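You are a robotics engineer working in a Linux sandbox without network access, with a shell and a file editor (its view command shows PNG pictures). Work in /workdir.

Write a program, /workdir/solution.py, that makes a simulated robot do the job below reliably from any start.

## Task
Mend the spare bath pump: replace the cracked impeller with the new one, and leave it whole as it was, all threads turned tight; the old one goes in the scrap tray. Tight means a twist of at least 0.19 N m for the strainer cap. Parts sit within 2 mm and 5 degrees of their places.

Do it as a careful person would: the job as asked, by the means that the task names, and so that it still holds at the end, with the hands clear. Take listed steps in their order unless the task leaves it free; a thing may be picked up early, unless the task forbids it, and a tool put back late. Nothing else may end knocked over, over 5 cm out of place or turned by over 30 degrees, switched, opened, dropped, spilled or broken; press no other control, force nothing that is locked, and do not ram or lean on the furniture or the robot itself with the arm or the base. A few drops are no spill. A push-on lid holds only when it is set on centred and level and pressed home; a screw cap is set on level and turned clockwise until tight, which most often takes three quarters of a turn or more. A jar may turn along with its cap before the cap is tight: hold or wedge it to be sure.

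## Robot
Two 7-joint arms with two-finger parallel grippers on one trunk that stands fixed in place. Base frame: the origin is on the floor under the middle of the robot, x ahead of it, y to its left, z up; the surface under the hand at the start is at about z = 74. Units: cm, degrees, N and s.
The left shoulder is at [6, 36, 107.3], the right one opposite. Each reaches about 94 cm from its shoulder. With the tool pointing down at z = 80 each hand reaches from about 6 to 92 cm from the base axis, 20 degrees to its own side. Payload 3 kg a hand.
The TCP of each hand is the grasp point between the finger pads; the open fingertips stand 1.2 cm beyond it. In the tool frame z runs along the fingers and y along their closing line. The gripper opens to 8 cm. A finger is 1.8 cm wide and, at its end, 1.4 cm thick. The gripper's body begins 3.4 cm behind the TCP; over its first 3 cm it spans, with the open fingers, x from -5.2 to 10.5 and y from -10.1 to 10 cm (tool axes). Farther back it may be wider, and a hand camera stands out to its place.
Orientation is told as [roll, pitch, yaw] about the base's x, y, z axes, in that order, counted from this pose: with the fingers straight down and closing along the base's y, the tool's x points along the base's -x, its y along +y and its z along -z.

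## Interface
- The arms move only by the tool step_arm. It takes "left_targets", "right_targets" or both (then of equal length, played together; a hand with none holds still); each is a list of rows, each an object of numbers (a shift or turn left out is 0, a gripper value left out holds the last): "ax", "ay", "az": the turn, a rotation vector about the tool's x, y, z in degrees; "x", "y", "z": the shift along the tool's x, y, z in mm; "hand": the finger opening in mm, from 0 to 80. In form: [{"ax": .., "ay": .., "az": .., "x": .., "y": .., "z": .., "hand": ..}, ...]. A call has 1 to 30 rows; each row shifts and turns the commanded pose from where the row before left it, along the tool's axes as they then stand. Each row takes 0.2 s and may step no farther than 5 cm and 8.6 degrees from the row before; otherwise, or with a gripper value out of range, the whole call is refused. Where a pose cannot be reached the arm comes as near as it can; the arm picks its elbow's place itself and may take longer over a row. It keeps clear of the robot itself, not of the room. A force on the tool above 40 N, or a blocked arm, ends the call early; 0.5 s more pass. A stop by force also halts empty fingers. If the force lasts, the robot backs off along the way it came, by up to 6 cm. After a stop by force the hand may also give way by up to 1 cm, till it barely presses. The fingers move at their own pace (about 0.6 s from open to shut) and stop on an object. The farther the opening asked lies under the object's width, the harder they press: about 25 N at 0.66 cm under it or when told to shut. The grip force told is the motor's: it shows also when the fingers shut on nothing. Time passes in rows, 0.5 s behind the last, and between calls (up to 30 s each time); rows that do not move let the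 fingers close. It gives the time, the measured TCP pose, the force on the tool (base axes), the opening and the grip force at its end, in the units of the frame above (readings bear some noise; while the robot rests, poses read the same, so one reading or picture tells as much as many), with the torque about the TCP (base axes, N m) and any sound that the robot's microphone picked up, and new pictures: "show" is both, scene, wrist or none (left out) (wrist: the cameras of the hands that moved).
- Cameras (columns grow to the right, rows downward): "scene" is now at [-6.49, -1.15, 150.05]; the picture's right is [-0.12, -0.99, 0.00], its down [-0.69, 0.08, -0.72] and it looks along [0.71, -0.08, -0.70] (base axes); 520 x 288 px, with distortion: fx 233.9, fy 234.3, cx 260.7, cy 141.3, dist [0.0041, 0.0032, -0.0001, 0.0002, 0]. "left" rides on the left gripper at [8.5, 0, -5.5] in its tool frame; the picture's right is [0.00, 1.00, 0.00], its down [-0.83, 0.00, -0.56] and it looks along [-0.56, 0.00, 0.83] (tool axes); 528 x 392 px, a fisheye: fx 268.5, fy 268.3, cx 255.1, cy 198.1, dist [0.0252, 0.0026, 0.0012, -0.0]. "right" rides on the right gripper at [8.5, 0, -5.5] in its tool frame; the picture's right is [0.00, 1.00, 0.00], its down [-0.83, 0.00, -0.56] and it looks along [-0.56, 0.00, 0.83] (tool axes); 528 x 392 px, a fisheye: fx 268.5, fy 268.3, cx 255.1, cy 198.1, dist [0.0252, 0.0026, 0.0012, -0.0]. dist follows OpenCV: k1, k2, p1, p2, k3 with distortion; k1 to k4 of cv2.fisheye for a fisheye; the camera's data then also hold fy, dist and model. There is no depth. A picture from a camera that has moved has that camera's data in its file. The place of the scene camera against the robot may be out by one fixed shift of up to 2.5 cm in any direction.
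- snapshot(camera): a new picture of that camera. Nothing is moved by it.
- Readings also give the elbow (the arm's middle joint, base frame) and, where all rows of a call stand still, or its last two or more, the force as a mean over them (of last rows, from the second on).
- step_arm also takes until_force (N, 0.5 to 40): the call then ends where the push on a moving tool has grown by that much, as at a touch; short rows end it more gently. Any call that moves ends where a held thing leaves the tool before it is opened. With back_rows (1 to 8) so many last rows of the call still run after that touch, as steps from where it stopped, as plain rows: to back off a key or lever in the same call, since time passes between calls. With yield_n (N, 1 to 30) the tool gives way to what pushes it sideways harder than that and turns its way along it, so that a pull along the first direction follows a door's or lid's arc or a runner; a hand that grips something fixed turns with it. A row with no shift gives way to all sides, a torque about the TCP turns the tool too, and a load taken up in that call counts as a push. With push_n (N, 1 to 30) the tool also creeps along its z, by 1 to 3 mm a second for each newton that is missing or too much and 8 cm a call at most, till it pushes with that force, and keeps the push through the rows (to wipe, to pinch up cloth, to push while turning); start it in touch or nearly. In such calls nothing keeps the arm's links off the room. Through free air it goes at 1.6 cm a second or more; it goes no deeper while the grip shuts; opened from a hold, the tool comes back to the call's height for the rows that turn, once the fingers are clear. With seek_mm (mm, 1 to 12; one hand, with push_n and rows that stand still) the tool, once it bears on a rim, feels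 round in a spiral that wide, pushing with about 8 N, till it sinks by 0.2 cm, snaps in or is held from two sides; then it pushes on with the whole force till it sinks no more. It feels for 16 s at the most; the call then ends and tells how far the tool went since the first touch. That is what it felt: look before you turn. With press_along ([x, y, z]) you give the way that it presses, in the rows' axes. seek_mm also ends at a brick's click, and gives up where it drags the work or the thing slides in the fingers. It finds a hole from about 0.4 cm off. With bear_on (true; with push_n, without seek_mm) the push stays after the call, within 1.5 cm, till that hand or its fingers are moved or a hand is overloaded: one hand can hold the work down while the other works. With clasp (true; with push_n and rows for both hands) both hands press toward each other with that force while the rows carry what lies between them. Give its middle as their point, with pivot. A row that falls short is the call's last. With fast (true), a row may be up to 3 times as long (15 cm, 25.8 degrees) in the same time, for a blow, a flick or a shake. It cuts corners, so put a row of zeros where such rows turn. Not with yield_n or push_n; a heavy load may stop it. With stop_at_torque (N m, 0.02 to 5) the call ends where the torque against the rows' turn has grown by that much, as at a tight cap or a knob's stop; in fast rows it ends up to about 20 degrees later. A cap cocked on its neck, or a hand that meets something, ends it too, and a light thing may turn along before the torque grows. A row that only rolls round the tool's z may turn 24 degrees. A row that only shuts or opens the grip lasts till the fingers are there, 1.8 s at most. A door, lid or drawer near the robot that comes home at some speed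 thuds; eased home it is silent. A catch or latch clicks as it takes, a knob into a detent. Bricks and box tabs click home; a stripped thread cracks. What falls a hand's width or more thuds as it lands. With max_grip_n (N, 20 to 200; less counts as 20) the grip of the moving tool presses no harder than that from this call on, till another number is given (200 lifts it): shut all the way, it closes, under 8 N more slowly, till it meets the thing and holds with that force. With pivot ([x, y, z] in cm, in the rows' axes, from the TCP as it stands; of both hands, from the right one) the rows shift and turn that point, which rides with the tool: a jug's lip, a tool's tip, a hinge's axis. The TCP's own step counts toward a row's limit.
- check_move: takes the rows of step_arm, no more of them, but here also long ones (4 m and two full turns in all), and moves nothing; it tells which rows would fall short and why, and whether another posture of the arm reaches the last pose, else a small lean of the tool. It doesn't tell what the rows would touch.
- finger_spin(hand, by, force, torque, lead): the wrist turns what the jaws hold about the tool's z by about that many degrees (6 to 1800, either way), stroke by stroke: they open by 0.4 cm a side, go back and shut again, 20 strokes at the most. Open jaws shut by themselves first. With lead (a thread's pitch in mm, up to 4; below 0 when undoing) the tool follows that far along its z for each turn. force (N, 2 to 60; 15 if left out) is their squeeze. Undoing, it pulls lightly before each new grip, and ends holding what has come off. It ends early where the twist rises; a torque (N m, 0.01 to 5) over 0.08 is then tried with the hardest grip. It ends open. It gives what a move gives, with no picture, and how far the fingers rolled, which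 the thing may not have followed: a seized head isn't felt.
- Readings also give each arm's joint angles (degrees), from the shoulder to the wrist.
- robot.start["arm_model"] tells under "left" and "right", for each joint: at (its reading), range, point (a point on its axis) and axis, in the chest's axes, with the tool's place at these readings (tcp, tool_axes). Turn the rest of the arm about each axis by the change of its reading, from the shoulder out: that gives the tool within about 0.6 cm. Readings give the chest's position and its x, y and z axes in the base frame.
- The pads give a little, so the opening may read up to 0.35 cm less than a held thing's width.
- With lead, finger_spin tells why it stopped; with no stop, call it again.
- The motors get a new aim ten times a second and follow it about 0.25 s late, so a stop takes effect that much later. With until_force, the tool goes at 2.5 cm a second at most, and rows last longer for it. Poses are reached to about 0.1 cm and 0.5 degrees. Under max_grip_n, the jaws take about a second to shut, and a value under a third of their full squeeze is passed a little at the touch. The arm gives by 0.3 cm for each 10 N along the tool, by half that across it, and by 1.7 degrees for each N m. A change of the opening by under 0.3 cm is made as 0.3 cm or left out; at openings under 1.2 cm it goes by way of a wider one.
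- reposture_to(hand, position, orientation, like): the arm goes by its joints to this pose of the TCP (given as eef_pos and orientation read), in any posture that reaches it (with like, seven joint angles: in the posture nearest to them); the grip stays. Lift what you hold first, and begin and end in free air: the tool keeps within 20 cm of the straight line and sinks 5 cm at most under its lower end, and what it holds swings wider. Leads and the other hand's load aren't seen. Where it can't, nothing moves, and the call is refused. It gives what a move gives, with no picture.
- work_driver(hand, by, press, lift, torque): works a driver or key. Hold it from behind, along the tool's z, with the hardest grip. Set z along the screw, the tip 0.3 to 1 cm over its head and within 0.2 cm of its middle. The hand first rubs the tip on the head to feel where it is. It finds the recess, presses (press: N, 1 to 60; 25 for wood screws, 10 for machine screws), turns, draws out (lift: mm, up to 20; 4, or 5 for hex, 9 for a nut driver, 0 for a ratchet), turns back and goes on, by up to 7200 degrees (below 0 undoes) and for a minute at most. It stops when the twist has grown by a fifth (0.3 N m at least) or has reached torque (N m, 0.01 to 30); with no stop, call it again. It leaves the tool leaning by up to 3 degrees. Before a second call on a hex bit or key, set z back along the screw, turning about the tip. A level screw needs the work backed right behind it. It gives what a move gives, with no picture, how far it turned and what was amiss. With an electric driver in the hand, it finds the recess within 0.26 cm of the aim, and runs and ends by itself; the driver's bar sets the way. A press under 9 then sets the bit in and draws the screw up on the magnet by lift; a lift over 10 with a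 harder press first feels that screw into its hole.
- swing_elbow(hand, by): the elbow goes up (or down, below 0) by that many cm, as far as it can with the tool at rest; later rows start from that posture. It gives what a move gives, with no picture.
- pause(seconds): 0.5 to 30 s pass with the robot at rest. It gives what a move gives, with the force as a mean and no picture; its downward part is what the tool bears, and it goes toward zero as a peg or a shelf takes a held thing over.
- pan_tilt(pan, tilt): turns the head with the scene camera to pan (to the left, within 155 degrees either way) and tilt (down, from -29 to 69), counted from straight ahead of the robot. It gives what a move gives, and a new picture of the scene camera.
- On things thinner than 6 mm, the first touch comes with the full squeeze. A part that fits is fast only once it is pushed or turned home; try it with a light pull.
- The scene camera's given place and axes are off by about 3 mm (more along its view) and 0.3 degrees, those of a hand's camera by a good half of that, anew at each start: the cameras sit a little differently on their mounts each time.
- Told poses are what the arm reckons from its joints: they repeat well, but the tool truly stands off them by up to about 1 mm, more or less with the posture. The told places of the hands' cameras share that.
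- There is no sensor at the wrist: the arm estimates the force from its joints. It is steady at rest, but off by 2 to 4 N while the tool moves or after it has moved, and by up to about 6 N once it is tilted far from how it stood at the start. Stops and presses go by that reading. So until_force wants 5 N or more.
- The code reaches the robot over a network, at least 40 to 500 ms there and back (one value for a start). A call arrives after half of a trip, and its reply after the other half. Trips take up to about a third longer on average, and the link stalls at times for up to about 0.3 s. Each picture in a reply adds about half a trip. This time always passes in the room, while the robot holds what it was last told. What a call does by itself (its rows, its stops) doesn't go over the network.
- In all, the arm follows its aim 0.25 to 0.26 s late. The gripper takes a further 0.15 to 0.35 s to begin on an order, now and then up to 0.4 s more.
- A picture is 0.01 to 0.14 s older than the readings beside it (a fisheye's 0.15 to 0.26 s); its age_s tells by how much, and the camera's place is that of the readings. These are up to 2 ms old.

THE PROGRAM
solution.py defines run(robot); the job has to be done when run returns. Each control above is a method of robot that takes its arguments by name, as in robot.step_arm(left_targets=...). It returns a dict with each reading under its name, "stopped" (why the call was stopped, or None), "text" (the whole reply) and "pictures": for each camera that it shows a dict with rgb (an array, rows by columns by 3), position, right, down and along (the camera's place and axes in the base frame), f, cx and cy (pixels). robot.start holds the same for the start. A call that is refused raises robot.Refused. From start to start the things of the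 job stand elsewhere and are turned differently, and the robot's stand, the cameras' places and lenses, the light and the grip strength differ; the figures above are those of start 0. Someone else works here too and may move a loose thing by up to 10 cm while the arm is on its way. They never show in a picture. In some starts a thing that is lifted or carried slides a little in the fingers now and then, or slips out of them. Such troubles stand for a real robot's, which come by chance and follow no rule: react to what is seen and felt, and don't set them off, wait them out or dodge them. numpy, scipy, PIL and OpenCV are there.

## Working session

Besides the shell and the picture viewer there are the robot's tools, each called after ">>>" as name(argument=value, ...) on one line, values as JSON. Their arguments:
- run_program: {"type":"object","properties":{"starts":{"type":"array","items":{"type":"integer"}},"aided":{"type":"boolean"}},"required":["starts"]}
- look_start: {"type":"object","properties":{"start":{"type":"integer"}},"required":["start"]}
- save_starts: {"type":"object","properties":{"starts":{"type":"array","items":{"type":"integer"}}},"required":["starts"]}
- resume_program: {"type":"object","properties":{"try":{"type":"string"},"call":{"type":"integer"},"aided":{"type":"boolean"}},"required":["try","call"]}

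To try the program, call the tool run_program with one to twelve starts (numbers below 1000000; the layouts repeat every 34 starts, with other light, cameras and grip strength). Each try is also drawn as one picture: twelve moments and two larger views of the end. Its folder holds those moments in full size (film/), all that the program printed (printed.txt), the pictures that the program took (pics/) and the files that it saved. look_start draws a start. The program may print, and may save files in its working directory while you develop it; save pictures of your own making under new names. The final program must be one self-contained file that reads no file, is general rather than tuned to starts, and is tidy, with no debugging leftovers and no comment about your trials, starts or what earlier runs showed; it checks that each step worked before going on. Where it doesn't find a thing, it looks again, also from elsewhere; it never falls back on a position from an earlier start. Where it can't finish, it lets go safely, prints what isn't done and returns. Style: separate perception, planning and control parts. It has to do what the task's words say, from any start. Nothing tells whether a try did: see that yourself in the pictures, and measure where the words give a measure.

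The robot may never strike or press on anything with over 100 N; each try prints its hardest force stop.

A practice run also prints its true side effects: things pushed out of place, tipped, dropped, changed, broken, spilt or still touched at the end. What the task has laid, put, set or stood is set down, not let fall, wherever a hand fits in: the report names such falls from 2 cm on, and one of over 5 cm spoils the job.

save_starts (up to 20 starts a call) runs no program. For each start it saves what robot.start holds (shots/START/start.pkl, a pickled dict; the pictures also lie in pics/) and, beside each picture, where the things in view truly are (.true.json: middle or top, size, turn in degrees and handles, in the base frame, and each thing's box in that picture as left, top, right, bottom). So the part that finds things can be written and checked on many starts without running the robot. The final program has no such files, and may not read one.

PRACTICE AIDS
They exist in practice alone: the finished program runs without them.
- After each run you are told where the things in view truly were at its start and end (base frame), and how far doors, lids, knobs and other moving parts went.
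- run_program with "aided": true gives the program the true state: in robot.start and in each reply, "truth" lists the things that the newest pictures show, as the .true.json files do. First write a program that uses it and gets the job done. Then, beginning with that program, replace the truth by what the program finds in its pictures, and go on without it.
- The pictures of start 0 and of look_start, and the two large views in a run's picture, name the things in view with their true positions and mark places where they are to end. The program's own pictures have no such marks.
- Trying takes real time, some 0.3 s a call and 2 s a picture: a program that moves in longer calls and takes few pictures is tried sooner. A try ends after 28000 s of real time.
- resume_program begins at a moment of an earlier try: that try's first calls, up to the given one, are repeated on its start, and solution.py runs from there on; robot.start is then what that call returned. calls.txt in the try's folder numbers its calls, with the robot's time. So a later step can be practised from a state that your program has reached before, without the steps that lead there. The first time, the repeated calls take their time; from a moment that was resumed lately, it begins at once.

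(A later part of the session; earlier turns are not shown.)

```bash
cd /workdir; ls; wc -l src/*.py; cat src/a_base.py
```

```text
dev.py
e1.py
e10.py
e11.py
e12.py
e13.py
e2.py
e3.py
e4.py
e5.py
e6.py
e7.py
e8.py
e9.py
geo.py
kin0.py
layouts.py
lib0.py
mk.sh
mont.py
p1.py
p2.py
p3.py
pics
pl1.py
runs
shots
solution.py
src
start0
tab.py
view
  138 src/a_base.py
  268 src/b_see.py
  395 src/c_plan.py
  610 src/d_ctl.py
   56 src/z_dev.py
 1467 total
"""Replace the cracked impeller of the spare bath pump.

The pump is stood on a free spot where one hand can hold its body from the side. The other hand unscrews the
strainer cap, lays out filter, cover and old impeller, fits the new impeller, builds the pump up again and turns
the cap tight. The old impeller then goes into the scrap tray and the pump back to where it stood.

Units are cm, degrees and N, in the base frame. A tool pose is [x, y, z, azimuth, lean]: the hand leans from the
vertical by `lean` toward `azimuth`, camera uppermost, and its fingers close level.
"""
import math
from dataclasses import dataclass, field

import cv2
import numpy as np
from scipy.spatial import ConvexHull
from scipy.spatial.transform import Rotation


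# ======================================================================================================
# The things of the job, and geometry
# ======================================================================================================

TABLE = 74.0
TRAVEL = 112.0
UP = np.array([0.0, 0.0, 1.0])
SIDE = {"left": 1, "right": -1}
OTHER = {"left": "right", "right": "left"}
CAMERA_IN_TOOL = np.array([8.5, 0.0, -5.5])

WORK_LEAN = 32.0
HOLD_LEAN = 82.5
HOLD_HEIGHT = TABLE + 5.4
STROKE = 60.0
HOVER = 5.5
PITCH = 0.3
THREAD_LENGTH = 0.8
TIGHT = 0.42

DISH_SIZE = (13.0, 10.0)
DISH_FLOOR = TABLE + 0.4
DISH_RIM = TABLE + 1.6
LEAFLET_WIDTH = 42.0
LEAFLET_PROFILE = ((0.0, 0.0), (13.0, 26.5), (16.0, 26.5), (19.3, 0.0))
CLOTHES_HEIGHT = 12.0
BARB_REACH = 4.9
BARB_HEIGHT = TABLE + 6.0


@dataclass(frozen=True)
class Part:
    name: str
    radius: float
    height: float
    seat: float       # height of its foot when it sits in the pump
    grasp: float      # the grasp point, above its foot
    width: float      # what the jaws read when they hold it
    opening: float    # what the jaws open to around it


PUMP = Part("pump", 2.85, 11.6, TABLE, 10.3, 5.6, 8.0)
CAP = Part("strainer cap", 2.85, 4.6, TABLE + 7.0, 3.3, 5.6, 7.4)
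FILTER = Part("filter", 2.25, 2.6, TABLE + 8.5, 1.85, 4.45, 6.8)
COVER = Part("cover", 2.35, 2.6, TABLE + 7.6, 2.55, 2.53, 4.8)
OLD = Part("cracked impeller", 1.7, 3.0, TABLE + 6.6, 3.25, 1.1, 3.5)
NEW = Part("new impeller", 1.7, 3.0, TABLE + 6.6, 3.25, 1.1, 3.5)


class Trouble(Exception):
    """A step did not work out."""


def wrap(angle):
    return (angle + 180.0) % 360.0 - 180.0


def heading(angle):
    angle = np.radians(angle)
    return np.stack([np.cos(angle), np.sin(angle)], -1)


def bearing(vector):
    return np.degrees(np.arctan2(vector[..., 1], vector[..., 0]))


def length(vector):
    return np.linalg.norm(vector, axis=-1)


def joined(xy, *columns):
    """Places in the plane with further columns added; everything is broadcast."""
    xy = np.asarray(xy, float)
    return np.stack(np.broadcast_arrays(xy[..., 0], xy[..., 1], *columns), -1)


def at_height(pose, z):
    return joined(pose[..., :2], z, pose[..., 3], pose[..., 4])


def tool_axes(pose):
    """The tool's x, y and z axes as columns."""
    out = joined(heading(pose[..., 3]), 0.0)
    lean = np.radians(pose[..., 4:5])
    x = np.sin(lean) * UP - np.cos(lean) * out
    z = -np.sin(lean) * out - np.cos(lean) * UP
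    return np.stack([x, np.cross(z, x), z], -1)


def rectangle(centre, yaw, size):
    along, across = heading(yaw) * size[0] / 2, heading(yaw + 90) * size[1] / 2
    return np.array([centre + i * along + j * across for i, j in ((1, 1), (-1, 1), (-1, -1), (1, -1))])


def circle(centre, radius, count=16):
    return np.asarray(centre) + radius * heading(np.arange(count) * 360.0 / count)


def lattice(xs, ys):
    return np.stack(np.meshgrid(xs, ys, indexing="ij"), -1)


def lies_in(place, dish, margin=0.0):
    return dish is not None and all(abs((place - dish[0]) @ heading(dish[1] + turn)) < size / 2 - margin
                                    for turn, size in zip((0, 90), DISH_SIZE))


@dataclass
class Layout:
    """Where things stand: each of dish, tray and leaflet as (centre, yaw)."""
    pump: np.ndarray = None
    barb: float = None
    dish: tuple = None
    tray: tuple = None
    leaflet: tuple = None     # the middle of its foot line, and the way it faces
    heaps: list = field(default_factory=list)
    parts: dict = field(default_factory=dict)     # loose parts: (place, height of the surface under them)

    def floor_at(self, place):
        return DISH_FLOOR if lies_in(place, self.dish) or lies_in(place, self.tray) else TABLE
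```

```bash
cd /workdir; cat src/b_see.py
```

```text
# ======================================================================================================
# Perception
# ======================================================================================================

class View:
    """A hand camera's picture, as logarithms of the light in each colour against that of the green table."""

    def __init__(self, picture, misplacement=(0.0, 0.0)):
        self.picture = picture
        self.image_axes = np.array([picture["right"], picture["down"]]).T
        self.eye = np.array(picture["position"]) + self.image_axes @ misplacement
        light = np.log(picture["rgb"].astype(np.float32) + 10.0)
        rows, columns = np.indices(light.shape[:2])
        down, aside = rows - picture["cy"], np.abs(columns - picture["cx"])
        own_hand = (down > 140) | ((down > 50) & (aside > 80) & (aside < 100 + 1.2 * down))
        self.unhidden = (~own_hand & (np.hypot(down, aside) < 290)).astype(np.float32)
        red, blue = tints(light)
        table = (self.unhidden > 0) & (red < -0.03) & (red > -0.5) & (np.abs(blue) < 0.35)
        if table.mean() > 0.05:
            light -= np.median(light[table][:, 1]) + np.float32([np.median(red[table]), 0, np.median(blue[table])])
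        self.light = light

    def project(self, points):
        camera = self.picture
        x, y, z = ((points - self.eye) @ np.array(camera[axis]) for axis in ("right", "down", "along"))
        off_axis = np.maximum(np.hypot(x, y), 1e-9)
        angle = np.arctan2(off_axis, z)
        scale = angle * np.polyval([*camera["dist"][3::-1], 1.0], angle ** 2) / off_axis
        return (np.float32(camera["f"] * x * scale + camera["cx"]), np.float32(camera["fy"] * y * scale + camera["cy"]))

    def sample(self, points):
        """The light at a sheet of points, and whether each is in plain sight."""
        columns, rows = self.project(points)
        return (cv2.remap(self.light, columns, rows, cv2.INTER_CUBIC, borderMode=cv2.BORDER_REPLICATE),
                cv2.remap(self.unhidden, columns, rows, cv2.INTER_NEAREST))


def tints(light):
    return light[..., 0] - light[..., 1], light[..., 2] - light[..., 1]


def over(value, edge, softness=0.1):
    return np.clip(0.5 + (value - edge) / softness, 0.0, 1.0)


def looks(colour, light):
    """How well light fits a colour, from 0 to 1."""
    red, blue = tints(light)
    if colour == "white":
        return np.clip(np.minimum(light[..., 0], light[..., 2]) + 0.1, 0.0, 0.8) / 0.8
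    if colour == "red":
        return np.clip(red / 0.7, 0.0, 1.0) * over(blue, -0.22)
    if colour == "teal":
        return over(-red, 0.2, 0.2) * over(0.42, blue)
    if colour == "blue":
        return over(-red, 0.1) * over(blue, 0.36)
    if colour == "orange":
        return over(red, 0.55, 0.2) * over(-blue, 0.3, 0.2)
    if colour == "brown":
        return over(red, 0.27) * over(0.7, red, 0.2) * over(-blue, 0.03)
    if colour == "grey":
        return over(red, 0.0) * over(0.27, red) * over(blue, 0.05) * over(0.35, blue) * over(0.1, light[..., 1], 0.3)
    return np.maximum(over(-blue, 0.4) * over(red, 0.1), over(blue, 0.35) * over(red, -0.3))    # cloth


def correlate(image, kernel):
    return cv2.filter2D(np.float32(image), -1, np.float32(kernel), borderType=cv2.BORDER_CONSTANT)


def offsets(half, cell):
    steps = np.arange(-round(half / cell), round(half / cell) + 1) * cell
    return lattice(steps, steps)


class Chart:
    """What several views together show on level planes over the table."""

    CELL = 0.4

    def __init__(self, views):
        self.views = views
        self.grid = lattice(np.arange(22.0, 115.0, self.CELL), np.arange(-72.0, 72.0, self.CELL))

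    def colour(self, colour, z):
        total, weights = 0.0, 1e-3
        points = joined(self.grid, z)
        for view in self.views:
            light, seen = view.sample(points)
            weight = cv2.blur(seen, (5, 5)) * seen * ((view.eye[2] - z) / length(points - view.eye)) ** 3
            total, weights = total + weight * looks(colour, light), weights + weight
        return total / weights

    def best(self, scores, allowed):
        scores = np.where(allowed, scores, -1.0)
        index = np.unravel_index(scores.argmax(), scores.shape)
        return float(scores[index]), self.grid[index]

    def match(self, image, pattern, half, yaws, allowed):
        """The best (score, centre, yaw) for a pattern given as a function of its own two coordinates."""
        around, results = offsets(half, self.CELL), []
        for yaw in yaws:
            kernel = pattern(around @ heading(yaw), around @ heading(yaw + 90))
            results.append((*self.best(correlate(image, kernel / kernel[kernel > 0].sum()), allowed(yaw)), yaw))
        return max(results, key=lambda result: result[0])

    def spot(self, colour, z, radius, allowed):
        disc = length(offsets(radius, self.CELL)) <= radius
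        return self.best(correlate(self.colour(colour, z), disc / disc.sum()), allowed)

    def leaflet(self):
        def foot(ahead, aside):
            edge = np.clip(-ahead / self.CELL, -1, 1) * over(2.0, np.abs(ahead), self.CELL)
            return edge * (2 * over(LEAFLET_WIDTH / 2, np.abs(aside), self.CELL) - 1) * (np.abs(aside) < 25)

        def faces_the_table(yaw):
            return ((np.array([68.0, 0.0]) - self.grid) @ heading(yaw) > 0) & (np.abs(self.grid[..., 1]) < 35)

        white = self.colour("white", TABLE)
        yaws = np.concatenate([np.arange(-36, 37, 2), np.arange(144, 217, 2)])
        score, centre, yaw = self.match(white, foot, 26, yaws, faces_the_table)
        return (centre, yaw) if score > 0.08 else None

    def dish(self, colour, allowed):
        def rim(along, across):
            outside = np.maximum(np.abs(along) - DISH_SIZE[0] / 2, np.abs(across) - DISH_SIZE[1] / 2)
            kernel = np.clip(-outside / self.CELL, -1, 1) * (np.abs(outside + 0.5) < 2.5)
            return np.where(kernel > 0, kernel, kernel * kernel[kernel > 0].sum() / -kernel[kernel < 0].sum())

        score, centre, yaw = self.match(self.colour(colour, TABLE + 1.0), rim, 11, range(0, 180, 4), lambda _: allowed)
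        return (centre, yaw) if score > 0.15 else None

    def heaps(self):
        cloth = cv2.morphologyEx(np.uint8(self.colour("cloth", TABLE + 2.0) > 0.4), cv2.MORPH_OPEN, np.ones((7, 7)))
        contours, _ = cv2.findContours(cloth, cv2.RETR_EXTERNAL, cv2.CHAIN_APPROX_SIMPLE)
        outlines = [cv2.approxPolyDP(cv2.convexHull(c), 2, True)[:, 0] for c in contours
                    if cv2.contourArea(c) * self.CELL ** 2 > 50]
        return [self.grid[outline[:, 1], outline[:, 0]] for outline in outlines]

    def clear_of(self, leaflet, heaps):
        """Where neither the leaflet with its pictures of the parts nor a heap of clothes shows."""
        clear = (np.abs(self.grid[..., 1]) < 55) & (self.grid[..., 0] > 35) & (self.grid[..., 0] < 98)
        if leaflet:
            away = self.grid - leaflet[0]
            ahead, aside = away @ heading(leaflet[1]), np.abs(away @ heading(leaflet[1] + 90))
            clear &= (ahead > 3.0) | (aside > LEAFLET_WIDTH / 2 + 5 - ahead)
        for outline in heaps:
            clear &= prism(outline, TABLE + 1).distance(joined(self.grid, TABLE - 2)) > 1.0
        return clear


def read_layout(views):
    """Everything that the overview shows; what it does not show stays None."""
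    chart, layout = Chart(views), Layout()
    layout.leaflet, layout.heaps = chart.leaflet(), chart.heaps()
    clear = chart.clear_of(layout.leaflet, layout.heaps)
    layout.dish, layout.tray = chart.dish("white", clear), chart.dish("red", clear)
    score, place = chart.spot("teal", TABLE + PUMP.height, 2.5, clear)
    if score > 0.2:
        layout.pump = place
    score, place = chart.spot("orange", TABLE + 1.2, 1.5, clear)
    if score > 0.2:
        layout.parts[NEW] = (place, layout.floor_at(place))
    return layout


@dataclass(frozen=True)
class Shape:
    """How a round thing shows from above. Heights count from its foot."""
    rings: tuple          # (height, radius, weight) of each round edge
    colour: str = None
    patch: tuple = None   # (height, inner radius, outer radius) of where it has that colour
    spokes: tuple = None  # the same, of where its edges run outward


IMPELLER_RINGS = ((0.25, 1.68, 2), (3.0, 0.58, 1))
SHAPES = {
    PUMP: Shape(((11.3, 2.8, 1),), "teal", (11.6, 2.2, 2.6), (11.6, 1.1, 2.0)),
    CAP: Shape(((4.3, 2.8, 1),), "teal", (4.6, 2.2, 2.6), (4.6, 1.1, 2.0)),
    FILTER: Shape(((2.5, 2.22, 1),), "blue", (2.6, 0.0, 2.0)),
    COVER: Shape(((0.9, 2.35, 1), (2.6, 0.83, 1)), "grey", (0.9, 1.4, 2.2)),
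    OLD: Shape(IMPELLER_RINGS, "brown", (3.0, 0.0, 0.5)),
    NEW: Shape(IMPELLER_RINGS, "orange", (1.5, 0.0, 1.2)),
}
NECK = Shape(((8.2, 1.83, 1),))
FINE = 0.06


def edge_directions(view, points):
    """Edges on a level sheet of points: complex numbers up to size 1, at twice the angle of the edge's normal."""
    light = cv2.GaussianBlur(view.sample(points)[0], (0, 0), 0.9)
    slope = cv2.Sobel(light, cv2.CV_32F, 0, 1) + 1j * cv2.Sobel(light, cv2.CV_32F, 1, 0)
    strength = np.float32((np.abs(slope) ** 2).sum(-1))
    return (slope ** 2).sum(-1) / (cv2.dilate(strength, np.ones((5, 5))) + 0.25 ** 2)


def find_round(view, shape, foot, around, reach):
    """The centre, within `reach` of `around`, where a shape with its foot at that height fits best, and the fit."""
    nearby = offsets(3.0, FINE)
    distance, twice = length(nearby), np.exp(2j * np.radians(bearing(nearby)))
    grid = around + offsets(reach + 3.1, FINE)

    def roundness(height, zone):
        edges, kernel = edge_directions(view, joined(grid, foot + height)), twice * zone / zone.sum()
        return correlate(edges.real, kernel.real) + correlate(edges.imag, kernel.imag)

    terms = [(weight, roundness(height, np.exp(-0.5 * ((distance - radius) / 0.05) ** 2)))
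             for height, radius, weight in shape.rings]
    if shape.spokes:
        height, inner, outer = shape.spokes
        terms.append((2, -roundness(height, (distance > inner) & (distance < outer))))
    fit = sum(weight * term for weight, term in terms) / sum(weight for weight, _ in terms)
    if shape.colour:
        height, inner, outer = shape.patch
        zone = (distance >= inner) & (distance < outer)
        share = correlate(looks(shape.colour, view.sample(joined(grid, foot + height))[0]), zone / zone.sum())
        fit = fit * np.clip(share / 0.4, 0.0, 1.0)
    fit = np.where(length(grid - around) <= reach, fit, 0.0)
    i, j = np.unravel_index(fit.argmax(), fit.shape)
    if fit[i, j] <= 0:
        return around, 0.0
    peak = np.s_[i - 3:i + 4, j - 3:j + 4]
    weights = np.maximum(fit[peak] - 0.8 * fit[i, j], 0.0)
    return (grid[peak] * weights[..., None]).sum((0, 1)) / weights.sum(), float(fit[i, j])


def find_barb(views, centre):
    """The direction of the hose barb, which shows as a pale stub beside the cap, and how plainly it shows."""
    directions = np.arange(0.0, 360.0, 2.0)
    total, weights = 0.0, 0.3
    for view in views:
        strips = []
        for aside in (-1.15, -0.95, -0.25, 0.0, 0.25, 0.95, 1.15):
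            places = (centre + np.linspace(3.5, 4.7, 7)[:, None] * heading(directions)[:, None]
                      + aside * heading(directions + 90)[:, None])
            light, seen = view.sample(joined(places, BARB_HEIGHT + 0.2))
            for z in np.linspace(BARB_HEIGHT - 6.0, TABLE + PUMP.height, 12):
                on_ray = places + (view.eye[:2] - places) * (z - BARB_HEIGHT) / (view.eye[2] - BARB_HEIGHT)
                seen = seen * (length(on_ray - centre) > PUMP.radius + 0.15)
            strips.append((np.clip(tints(light)[0], -0.1, 0.3) + 0.25 * light[..., 1], seen))
        pale, seen = np.array([strip[0] for strip in strips]), np.prod([strip[1] for strip in strips], 0)
        contrast = pale[2:5].mean(0) - np.maximum(pale[:2].mean(0), pale[5:].mean(0))
        weight = seen * (20.0 / length(view.eye - joined(centre, BARB_HEIGHT))) ** 2
        total, weights = total + (weight * np.clip(contrast, -0.05, 0.3)).sum(1), weights + weight.sum(1)
    score = total / weights
    score = sum(np.roll(score, k) for k in range(-2, 3)) / 5
    return float(directions[score.argmax()]), float(score.max())


def camera_misplacement(views, places, top):
    """How far a camera sits off its told place, from where it saw one thing while turned different ways about it."""
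    equations = []
    for view, place in zip(views, places):
        ray = joined(place, top) - view.eye
        slide = view.image_axes[:2] - np.outer(ray[:2] / ray[2], view.image_axes[2])
        equations.append(np.hstack([np.eye(2), -slide]))
    solution = np.linalg.lstsq(np.vstack(equations), np.concatenate(places), rcond=None)[0]
    misfit = np.abs(np.vstack(equations) @ solution - np.concatenate(places)).max()
    return solution[2:], misfit


def find_height(view, shape, foot, around):
    """The height of a shape's foot, told by how large it shows from close by, and the fit."""
    feet = foot + np.arange(-0.6, 1.41, 0.1)
    fits = np.array([find_round(view, shape, z, around, 0.5)[1] for z in feet])
    weights = np.maximum(fits - 0.8 * fits.max(), 0.0) + 1e-9
    return float(feet @ weights / weights.sum()), float(fits.max())
```

```bash
cd /workdir; cat src/c_plan.py
```

```text
# ======================================================================================================
# Planning
# ======================================================================================================

BEVELS = np.array([(x, y, z) for x in (-1, 0, 1) for y in (-1, 0, 1) for z in (0, 1) if x or y or z], float)
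BEVELS /= length(BEVELS)[:, None]


class Solid:
    """The convex hull of some points. Heights are known better than places: room above its top counts fourfold."""

    def __init__(self, points):
        faces = np.unique(ConvexHull(points).equations[:, :3].round(4), axis=0)
        self.normals = np.vstack([faces, BEVELS]).astype(np.float32)
        self.offsets = (points @ self.normals.T).max(0).astype(np.float32)
        self.low, self.high = points.min(0), points.max(0)

    def distance(self, points, exact_heights=False):
        result = np.maximum(self.low - points, points - self.high).max(-1)
        near = result < 12.0
        result[near] = (points[near].astype(np.float32) @ self.normals.T - self.offsets).max(-1)
        return np.maximum(result, 4.0 * (points[..., 2] - self.high[2])) if exact_heights else result


class Ball:
    def __init__(self, centre, radius):
        self.centre, self.radius = centre, radius

    def distance(self, points, exact_heights=False):
        return length(points - self.centre) - self.radius


def prism(outline, top):
    return Solid(np.vstack([joined(outline, TABLE - 5.0), joined(outline, top)]))


def part_solid(part, place, floor=TABLE):
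    return prism(circle(place, part.radius), floor + part.height)


def pump_solids(place, barb):
    tip = place + BARB_REACH * heading(barb + np.array([-8.0, 8.0]))
    return [part_solid(PUMP, place), prism(np.vstack([circle(place, 1.0), tip]), BARB_HEIGHT + 0.7)]


def furniture(layout):
    """The things that the job must leave alone."""
    solids = [prism(rectangle(*box, DISH_SIZE), DISH_RIM) for box in (layout.dish, layout.tray) if box]
    if layout.leaflet:
        middle, facing = layout.leaflet
        ends = [middle + side * heading(facing + 90) * LEAFLET_WIDTH / 2 for side in (-1, 1)]
        solids.append(Solid(np.array([joined(end - back * heading(facing), TABLE + height)
                                      for end in ends for back, height in LEAFLET_PROFILE])))
    for outline in layout.heaps:
        crown = 0.65 * outline + 0.35 * outline.mean(0)
        solids.append(Solid(np.vstack([joined(outline, TABLE), joined(crown, TABLE + CLOTHES_HEIGHT)])))
    return solids


def hand_blocks():
    """Corner points, in the tool frame, of the convex blocks that make up a hand without its fingers."""
    body = [(x, y, z) for x, z in ((-2.2, -3.4), (2.2, -3.4), (3.0, -11.0), (-3.0, -11.0))
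            for y in np.linspace(-10.2, 10.2, 9)]
    motor = [(x, y, z) for x in (-5.3, -3.0) for y in (-1.5, 1.5) for z in (-4.6, -7.2, -9.8)]
    camera = [(x, y, z) for x, z in ((7.5, -6.6), (9.6, -5.1), (10.8, -7.0), (8.8, -8.3), (2.8, -9.5))
              for y in (-1.2, 1.2)]
    wrist = [(x, y, z) for x, y in circle((0, 0), 4.6, 8) for z in np.linspace(-11.0, -30.0, 6)]
    plug = [(x, y, z) for x in (-2.5, 4.5) for y in (-9.0, 9.0) for z in (-11.0, -15.5)]
    return [np.array(block) for block in (body, motor, camera, wrist, plug)]


HAND_BLOCKS = hand_blocks()


def hand_points(poses, opening, load=None):
    """Points all over the hand, and over a part that it carries upright."""
    fingers = [(x, side * (opening / 2 + out), z) for x in (-0.9, 0.9) for side in (-1, 1)
               for out, z in ((0.0, 1.2), (1.4, 1.2), (1.6, -1.0), (3.0, -3.4))]
    points = np.vstack(HAND_BLOCKS + [fingers]) @ np.swapaxes(tool_axes(poses), -1, -2)
    if load:
        rims = np.vstack([joined(circle((0, 0), load.radius), z - load.grasp) for z in (0.0, load.height)])
        points = np.concatenate([points, np.broadcast_to(rims, poses.shape[:-1] + rims.shape)], -2)
    return poses[..., None, :3] + points


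def hand_solids(pose):
    return [Solid(pose[:3] + block @ tool_axes(pose).T) for block in HAND_BLOCKS]


def gap(points, solids, radii=None):
    """The least distance from each set of points (or of balls) to the solids."""
    result = np.full(points.shape[:-2], 99.0)
    for solid in solids:
        distances = solid.distance(points, True) if radii is None else solid.distance(points) - radii
        result = np.minimum(result, distances.min(-1))
    return result


def floor_gap(places, solids):
    """The room around places on the table."""
    return gap(joined(places, TABLE + 0.5)[..., None, :], solids)


class Kinematics:
    """One arm's joints and the balls that cover its links. Everything works on batches of postures."""

    NEUTRAL = np.array([0.0, 20.0, 0.0, 100.0, 0.0, 60.0, 0.0])

    def __init__(self, name, start):
        model = start["arm_model"][name]
        chest, chest_axes = np.array(start["chest position"]), np.array(start["chest axes"])
        self.name, self.side = name, SIDE[name]
        self.zero, self.limits = np.array(model["at"]), np.array(model["range"])
        self.points = chest + np.array(model["point"]) @ chest_axes
        self.axes = np.array(model["axis"]) @ chest_axes
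        self.axes /= length(self.axes)[:, None]
        self.tcp = chest + np.array(model["tcp"]) @ chest_axes
        self.tool = Rotation.from_matrix((np.array(model["tool_axes"]) @ chest_axes).T).as_matrix()

        shoulder, _, upper, elbow, wrist = self.points[:5]
        forearm = self.axes[4] * np.sign(self.axes[4] @ (wrist - elbow))
        inward = -self.side * self.axes[5]
        balls = [(2, shoulder + share * (upper - shoulder), 6.5) for share in (0.5, 0.8)]
        balls += [(3, elbow + out * self.axes[3], 6.5) for out in (-5, 5)]
        balls += [(4, wrist - back * forearm + out * inward, radius) for back, out, radius in (
            (31, 0, 6), (26, 0, 6), (21, 0, 6), (16, 4, 5), (11, 7, 4), (6, 8, 4), (0, 8, 5), (0, 0, 5.5))]
        self.ball_links = [link for link, _, _ in balls]
        self.ball_points = [point for _, point, _ in balls]
        self.radii = np.array([radius for _, _, radius in balls])

    def chain(self, joints):
        turn, shift, links = np.eye(3), np.zeros(3), []
        for k, (axis, point) in enumerate(zip(self.axes, self.points)):
            local = Rotation.from_rotvec(np.radians(joints[:, k:k + 1] - self.zero[k]) * axis).as_matrix()
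            shift = shift + (turn @ (point - local @ point)[..., None])[..., 0]
            turn = turn @ local
            links.append((turn, shift))
        return links

    def balls(self, joints):
        links = self.chain(joints)
        return np.stack([links[k][0] @ p + links[k][1] for k, p in zip(self.ball_links, self.ball_points)], 1)

    def solve(self, joints, poses, steps):
        """The least change of the joints that brings the tool to the poses, and how far off it stays."""
        goal, weight = tool_axes(poses), 20.0
        for _ in range(steps):
            links = self.chain(joints)
            turn, shift = links[-1]
            tcp = turn @ self.tcp + shift
            twist = Rotation.from_matrix(goal @ np.swapaxes(turn @ self.tool, 1, 2)).as_rotvec()
            error = np.hstack([poses[:, :3] - tcp, weight * twist])
            jacobian = np.zeros((len(joints), 6, 7))
            for k, (turn, shift) in enumerate(links):
                axis = turn @ self.axes[k]
                jacobian[:, :3, k] = np.cross(axis, tcp - turn @ self.points[k] - shift)
                jacobian[:, 3:, k] = weight * axis
            transposed = np.swapaxes(jacobian, 1, 2)
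            step = np.degrees(transposed @ np.linalg.solve(jacobian @ transposed + np.eye(6), error[..., None]))[..., 0]
            step *= np.minimum(1.0, 20.0 / (np.abs(step).max(1, keepdims=True) + 1e-9))
            joints = np.clip(joints + step, *self.limits.T)
        return joints, length(error)

    def postures(self, poses):
        """Elbow-up postures for the poses, and by how many degrees each keeps off joint ends and a stretched elbow."""
        joints = np.tile(self.NEUTRAL, (len(poses), 1))
        origin = joined((60.0, 36.0 * self.side), 96.0, 0.0, 0.0)
        for share in np.linspace(0.125, 1.0, 8):
            joints, _ = self.solve(joints, origin + share * (poses - origin), 2)
        joints, error = self.solve(joints, poses, 4)
        ends = np.minimum(joints - self.limits[:, 0], self.limits[:, 1] - joints).min(1)
        return joints, np.where(error < 0.1, np.minimum(ends - 4.0, joints[:, 3] - 38.0), -20.0)

    def solids(self, pose, joints=None):
        """This arm as an obstacle for the other one."""
        joints = self.postures(pose[None])[0] if joints is None else np.array([joints], float)
        return hand_solids(pose) + [Ball(centre, radius) for centre, radius in zip(self.balls(joints)[0], self.radii)]

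    def merit(self, poses, opening, solids, load=None):
        """One figure for each pose, in cm of clearance: 3 at best, and below 0 where the pose is of no use."""
        flat = poses.reshape(-1, 5)
        result = np.minimum(gap(hand_points(flat, opening, load), solids), 3.0)
        free = result > 0
        if free.any():
            joints, ease = self.postures(flat[free])
            links = gap(self.balls(joints), solids, self.radii) - 1.0
            result[free] = np.minimum(result[free], np.minimum(links, ease / 5.0))
        return result.reshape(poses.shape[:-1])


def rest_pose(name):
    return joined((52.0, 40.0 * SIDE[name]), TRAVEL, 0.0, 0.0)


def raised(pose, by=HOVER):
    return at_height(pose, pose[..., 2] + by)


def backed_off(pose, by=4.0):
    return pose + joined(by * heading(pose[..., 3]), 0.0, 0.0, 0.0)


def azimuths(arm, step=15.0):
    return arm.side * np.arange(-195.0, 126.0, step)


def pick_best(options, merits, costs, least=0.2):
    """The option with the best merit for its cost, and that merit; None if there is no usable one."""
    scores = np.where(merits > least, merits - costs, -np.inf)
    if not scores.size or np.isinf(scores.max()):
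        return None, 0.0
    index = np.unravel_index(scores.argmax(), scores.shape)
    return options[index], float(merits[index])


def plan_reach(arm, part, place, floor, solids, azimuth_now=None):
    """The pose in which an arm best takes or leaves a part that stands at a place."""
    poses = joined(place, floor + part.grasp, azimuths(arm), WORK_LEAN)
    wanted = 90.0 * arm.side if azimuth_now is None else azimuth_now
    merits = arm.merit(np.stack([poses, raised(poses)]), part.opening, solids).min(0)
    return pick_best(poses, merits, 0.005 * np.abs(poses[:, 3] - wanted))


def plan_overhead(arm, place, height, solids, azimuth_now):
    """A pose with the camera straight above a place."""
    poses = joined(place, height, azimuths(arm)[:, None], np.array([WORK_LEAN, WORK_LEAN / 2]))
    poses[..., :3] -= tool_axes(poses) @ CAMERA_IN_TOOL
    costs = 0.005 * np.abs(poses[..., 3] - azimuth_now) + 0.03 * (WORK_LEAN - poses[..., 4])
    return pick_best(poses, arm.merit(poses, 8.0, solids), costs)


def plan_spot(arm, part, near, azimuth, solids, keep_free=(), partner=None, merit_alone=0.0):
    """The pose in which to stand a part on the table, and its merit.

    The part stays out of the way of the hand at the poses `keep_free`. `partner` is another arm, with its
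    obstacles, that should reach the spot too: a spot that it does not reach has `merit_alone` at best."""
    places = near + offsets(26.0, 2.0).reshape(-1, 2)
    places = places[(np.abs(places[:, 0] - 65.0) < 25.0) & (np.abs(places[:, 1]) < 45.0)]
    places = places[floor_gap(places, solids) > part.radius + 2.5]
    for pose in keep_free:
        top = joined(places[:, None] + circle((0, 0), part.radius), TABLE + part.height)
        places = places[(gap(top, hand_solids(pose)) > 1.5) & (length(places - pose[:2]) > part.radius + 5.0)]
    limit = np.full(len(places), 2.2)
    if partner:
        other, obstacles = partner
        reaches = joined(places[:, None], TABLE + part.grasp, other.side * np.array([-180, -150, 60, 90, 120]), WORK_LEAN)
        limit = np.clip(other.merit(reaches, part.opening, obstacles).max(1), merit_alone, 2.2)
        places, limit = places[limit > 0], limit[limit > 0]
    poses = joined(places[:, None], TABLE + part.grasp, arm.side * np.arange(-30.0, 121.0, 30.0), WORK_LEAN)
    merits = np.minimum(arm.merit(poses, part.opening, solids), limit[:, None])
    costs = 0.06 * length(poses[..., :2] - near) + 0.004 * np.abs(poses[..., 3] - azimuth)
    return pick_best(poses, merits, costs, 0.8)


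def plan_transfer(arms, origin, goal, turn, solids):
    """An arm and the pose in which it grasps the pump by the cap to shift it to `goal` and turn it by `turn`."""
    best, best_score = None, -np.inf
    for arm in arms:
        poses = joined(origin, TABLE + PUMP.grasp, azimuths(arm)[:, None], np.array([0.0, 16.0, WORK_LEAN]))
        change = joined(goal - origin, 0.0, turn, 0.0)
        sweep = [poses + share * change for share in np.linspace(0, 1, 6)] + [raised(poses), raised(poses + change)]
        merits = arm.merit(np.stack(sweep), PUMP.opening, solids).min(0)
        pose, merit = pick_best(poses, merits, 0.002 * np.abs(poses[..., 3] + turn / 2), 0.8)
        if pose is not None and merit > best_score:
            best, best_score = (arm.name, pose), merit
    return best


@dataclass
class Station:
    """Where the pump is worked on, and from which sides."""
    holder: str
    place: np.ndarray
    hold_azimuth: float
    work_azimuth: float
    spots: dict = None

    @property
    def worker(self):
        return OTHER[self.holder]

    def hold_pose(self, place):
        return backed_off(joined(place, HOLD_HEIGHT, self.hold_azimuth, HOLD_LEAN), 0.3)

    def barb_error(self, barb):
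        return wrap(self.hold_azimuth + 180.0 - barb)

    def suits(self, place, barb):
        return length(place - self.place) < 1.2 and abs(self.barb_error(barb)) < 30.0


def rank_stations(arms, layout):
    """Usable stations with their scores, best first. The pump must get there in a straight line over bare table."""
    solids = furniture(layout) + [part_solid(part, *where) for part, where in layout.parts.items()]
    places = layout.pump + offsets(24.0, 2.0).reshape(-1, 2)
    places = places[(np.abs(places[:, 0] - 64.0) < 18.0) & (np.abs(places[:, 1]) < 22.0)]
    way = layout.pump + np.linspace(0.1, 1.0, 10)[:, None, None] * (places - layout.pump)
    room = floor_gap(way, solids)
    places = places[(room.min(0) > min(4.0, floor_gap(layout.pump[None], solids)[0] - 0.1)) & (room[-1] > 5.0)]
    ranked = []
    for name, holder in arms.items():
        worker = arms[OTHER[name]]
        holds = joined(places[:, None], HOLD_HEIGHT, holder.side * np.arange(70.0, 121.0, 10.0), HOLD_LEAN)
        holds = holds.reshape(-1, 5)
        hold_merits = holder.merit(np.stack([holds, backed_off(holds, 4.5)]), 8.0, solids).min(0)
        holds, hold_merits = holds[hold_merits > 1.0], hold_merits[hold_merits > 1.0]
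        ends = wrap(holds[:, 3:4] + 180.0) + np.array([-15.0, 0.0, 15.0]) + STROKE * np.array([-0.5, 0.5])[:, None, None]
        work_merits = worker.merit(joined(holds[:, None, :2], CAP.seat + CAP.grasp, ends, WORK_LEAN), 8.0, solids).min(0)
        for hold, hold_merit, middles, merits in zip(holds, hold_merits, ends.mean(0), work_merits):
            k = np.argmax(merits - np.array([0.1, 0.0, 0.1]))
            station = Station(name, hold[:2], hold[3], middles[k])
            score = (min(hold_merit, merits[k]) - 0.04 * length(station.place - layout.pump)
                     - 0.003 * abs(station.barb_error(layout.barb)) + 0.8 * station.suits(layout.pump, layout.barb))
            if merits[k] > 1.0:
                ranked.append((score, station))
    return sorted(ranked, key=lambda entry: -entry[0])


def plan_spots(arms, layout, station):
    """Where the parts are laid out while the pump is held, and the worst merit among those spots.

    The new impeller gets a spot if the worker cannot reach it, the old one if the worker cannot reach the tray."""
    worker, holder = arms[station.worker], arms[station.holder]
    solids = furniture(layout) + pump_solids(station.place, station.hold_azimuth + 180.0)
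    holding = holder.solids(station.hold_pose(station.place))
    passed = []
    if plan_reach(worker, NEW, *layout.parts[NEW], solids + holding)[1] < 1.2:
        passed.append(NEW)
    else:
        solids.append(part_solid(NEW, *layout.parts[NEW]))
    if plan_reach(worker, OLD, layout.tray[0], DISH_FLOOR, solids + holding)[1] < 1.2:
        passed.append(OLD)
    spots, worst = {}, 3.0
    for part in passed + [CAP, FILTER, COVER]:
        pose, merit = plan_spot(worker, part, station.place, station.work_azimuth, solids + holding,
                                [spots[p] for p in passed if p in spots], (holder, solids) if part in passed else None,
                                1.7)
        if pose is None:
            return None, 0.0
        spots[part], worst = pose, min(worst, merit)
        solids = solids + [part_solid(part, pose[:2])]
    return spots, worst


def plan_station(arms, layout):
    """A station with its spots, and the transfer that brings the pump there: (arm, grasp pose, turn) or None."""
    solids = furniture(layout) + [part_solid(part, *where) for part, where in layout.parts.items()]
    best, best_score, tried = None, -np.inf, []
    for score, station in rank_stations(arms, layout):
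        if score < best_score or len(tried) >= 16:
            break
        if any(station.holder == other.holder and length(station.place - other.place) < 3.0 for other in tried):
            continue
        transfer = None
        if not station.suits(layout.pump, layout.barb):
            error = station.barb_error(layout.barb)
            turn = error - np.clip(error, -15.0, 15.0)
            grasp = plan_transfer(arms.values(), layout.pump, station.place, turn, solids)
            if grasp is None:
                continue
            transfer = (*grasp, turn)
        tried.append(station)
        station.spots, merit = plan_spots(arms, layout, station)
        score -= 1.0 * max(0.0, 1.9 - merit)
        if station.spots and score > best_score:
            best, best_score = (station, transfer), score
    if best is None:
        raise Trouble("there is no room to work on the pump")
    return best


def plan_route(arm, start, goal, opening, solids, load=None):
    """Waypoints from one pose to another: up, across as low as is safe, and down."""
    def merit_along(waypoints):
        poses = [a + share * (b - a) for a, b in zip([start] + waypoints, waypoints)
                 for share in np.linspace(0, 1, 2 + int(max(length((b - a)[:3]) / 1.5, np.abs(b - a)[3:].max() / 6)))]
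        return arm.merit(np.array(poses), opening, solids, load).min()

    needed = min(2.0, arm.merit(np.stack([start, goal]), opening, solids, load).min()) - 0.2
    lowest, middle, rest = max(start[2], goal[2]), (start[:2] + goal[:2]) / 2, rest_pose(arm.name)[:2]
    best, best_merit = None, min(needed, 0.0) - 1e-6
    for turning_place in (None, start[:2], goal[:2], (middle + rest) / 2, rest):
        for z in [*np.arange(lowest, TRAVEL - 1.0, 3.0), max(lowest, TRAVEL)]:
            turn = [] if turning_place is None else [joined(turning_place, z, *end[3:]) for end in (start, goal)]
            waypoints = [at_height(start, z), *turn, at_height(goal, z), goal]
            merit = merit_along(waypoints)
            if merit > max(needed, 0.0):
                return waypoints
            if merit > best_merit:
                best, best_merit = waypoints, merit
    if best is None:
        raise Trouble(f"the {arm.name} arm finds no free way")
    return best
```

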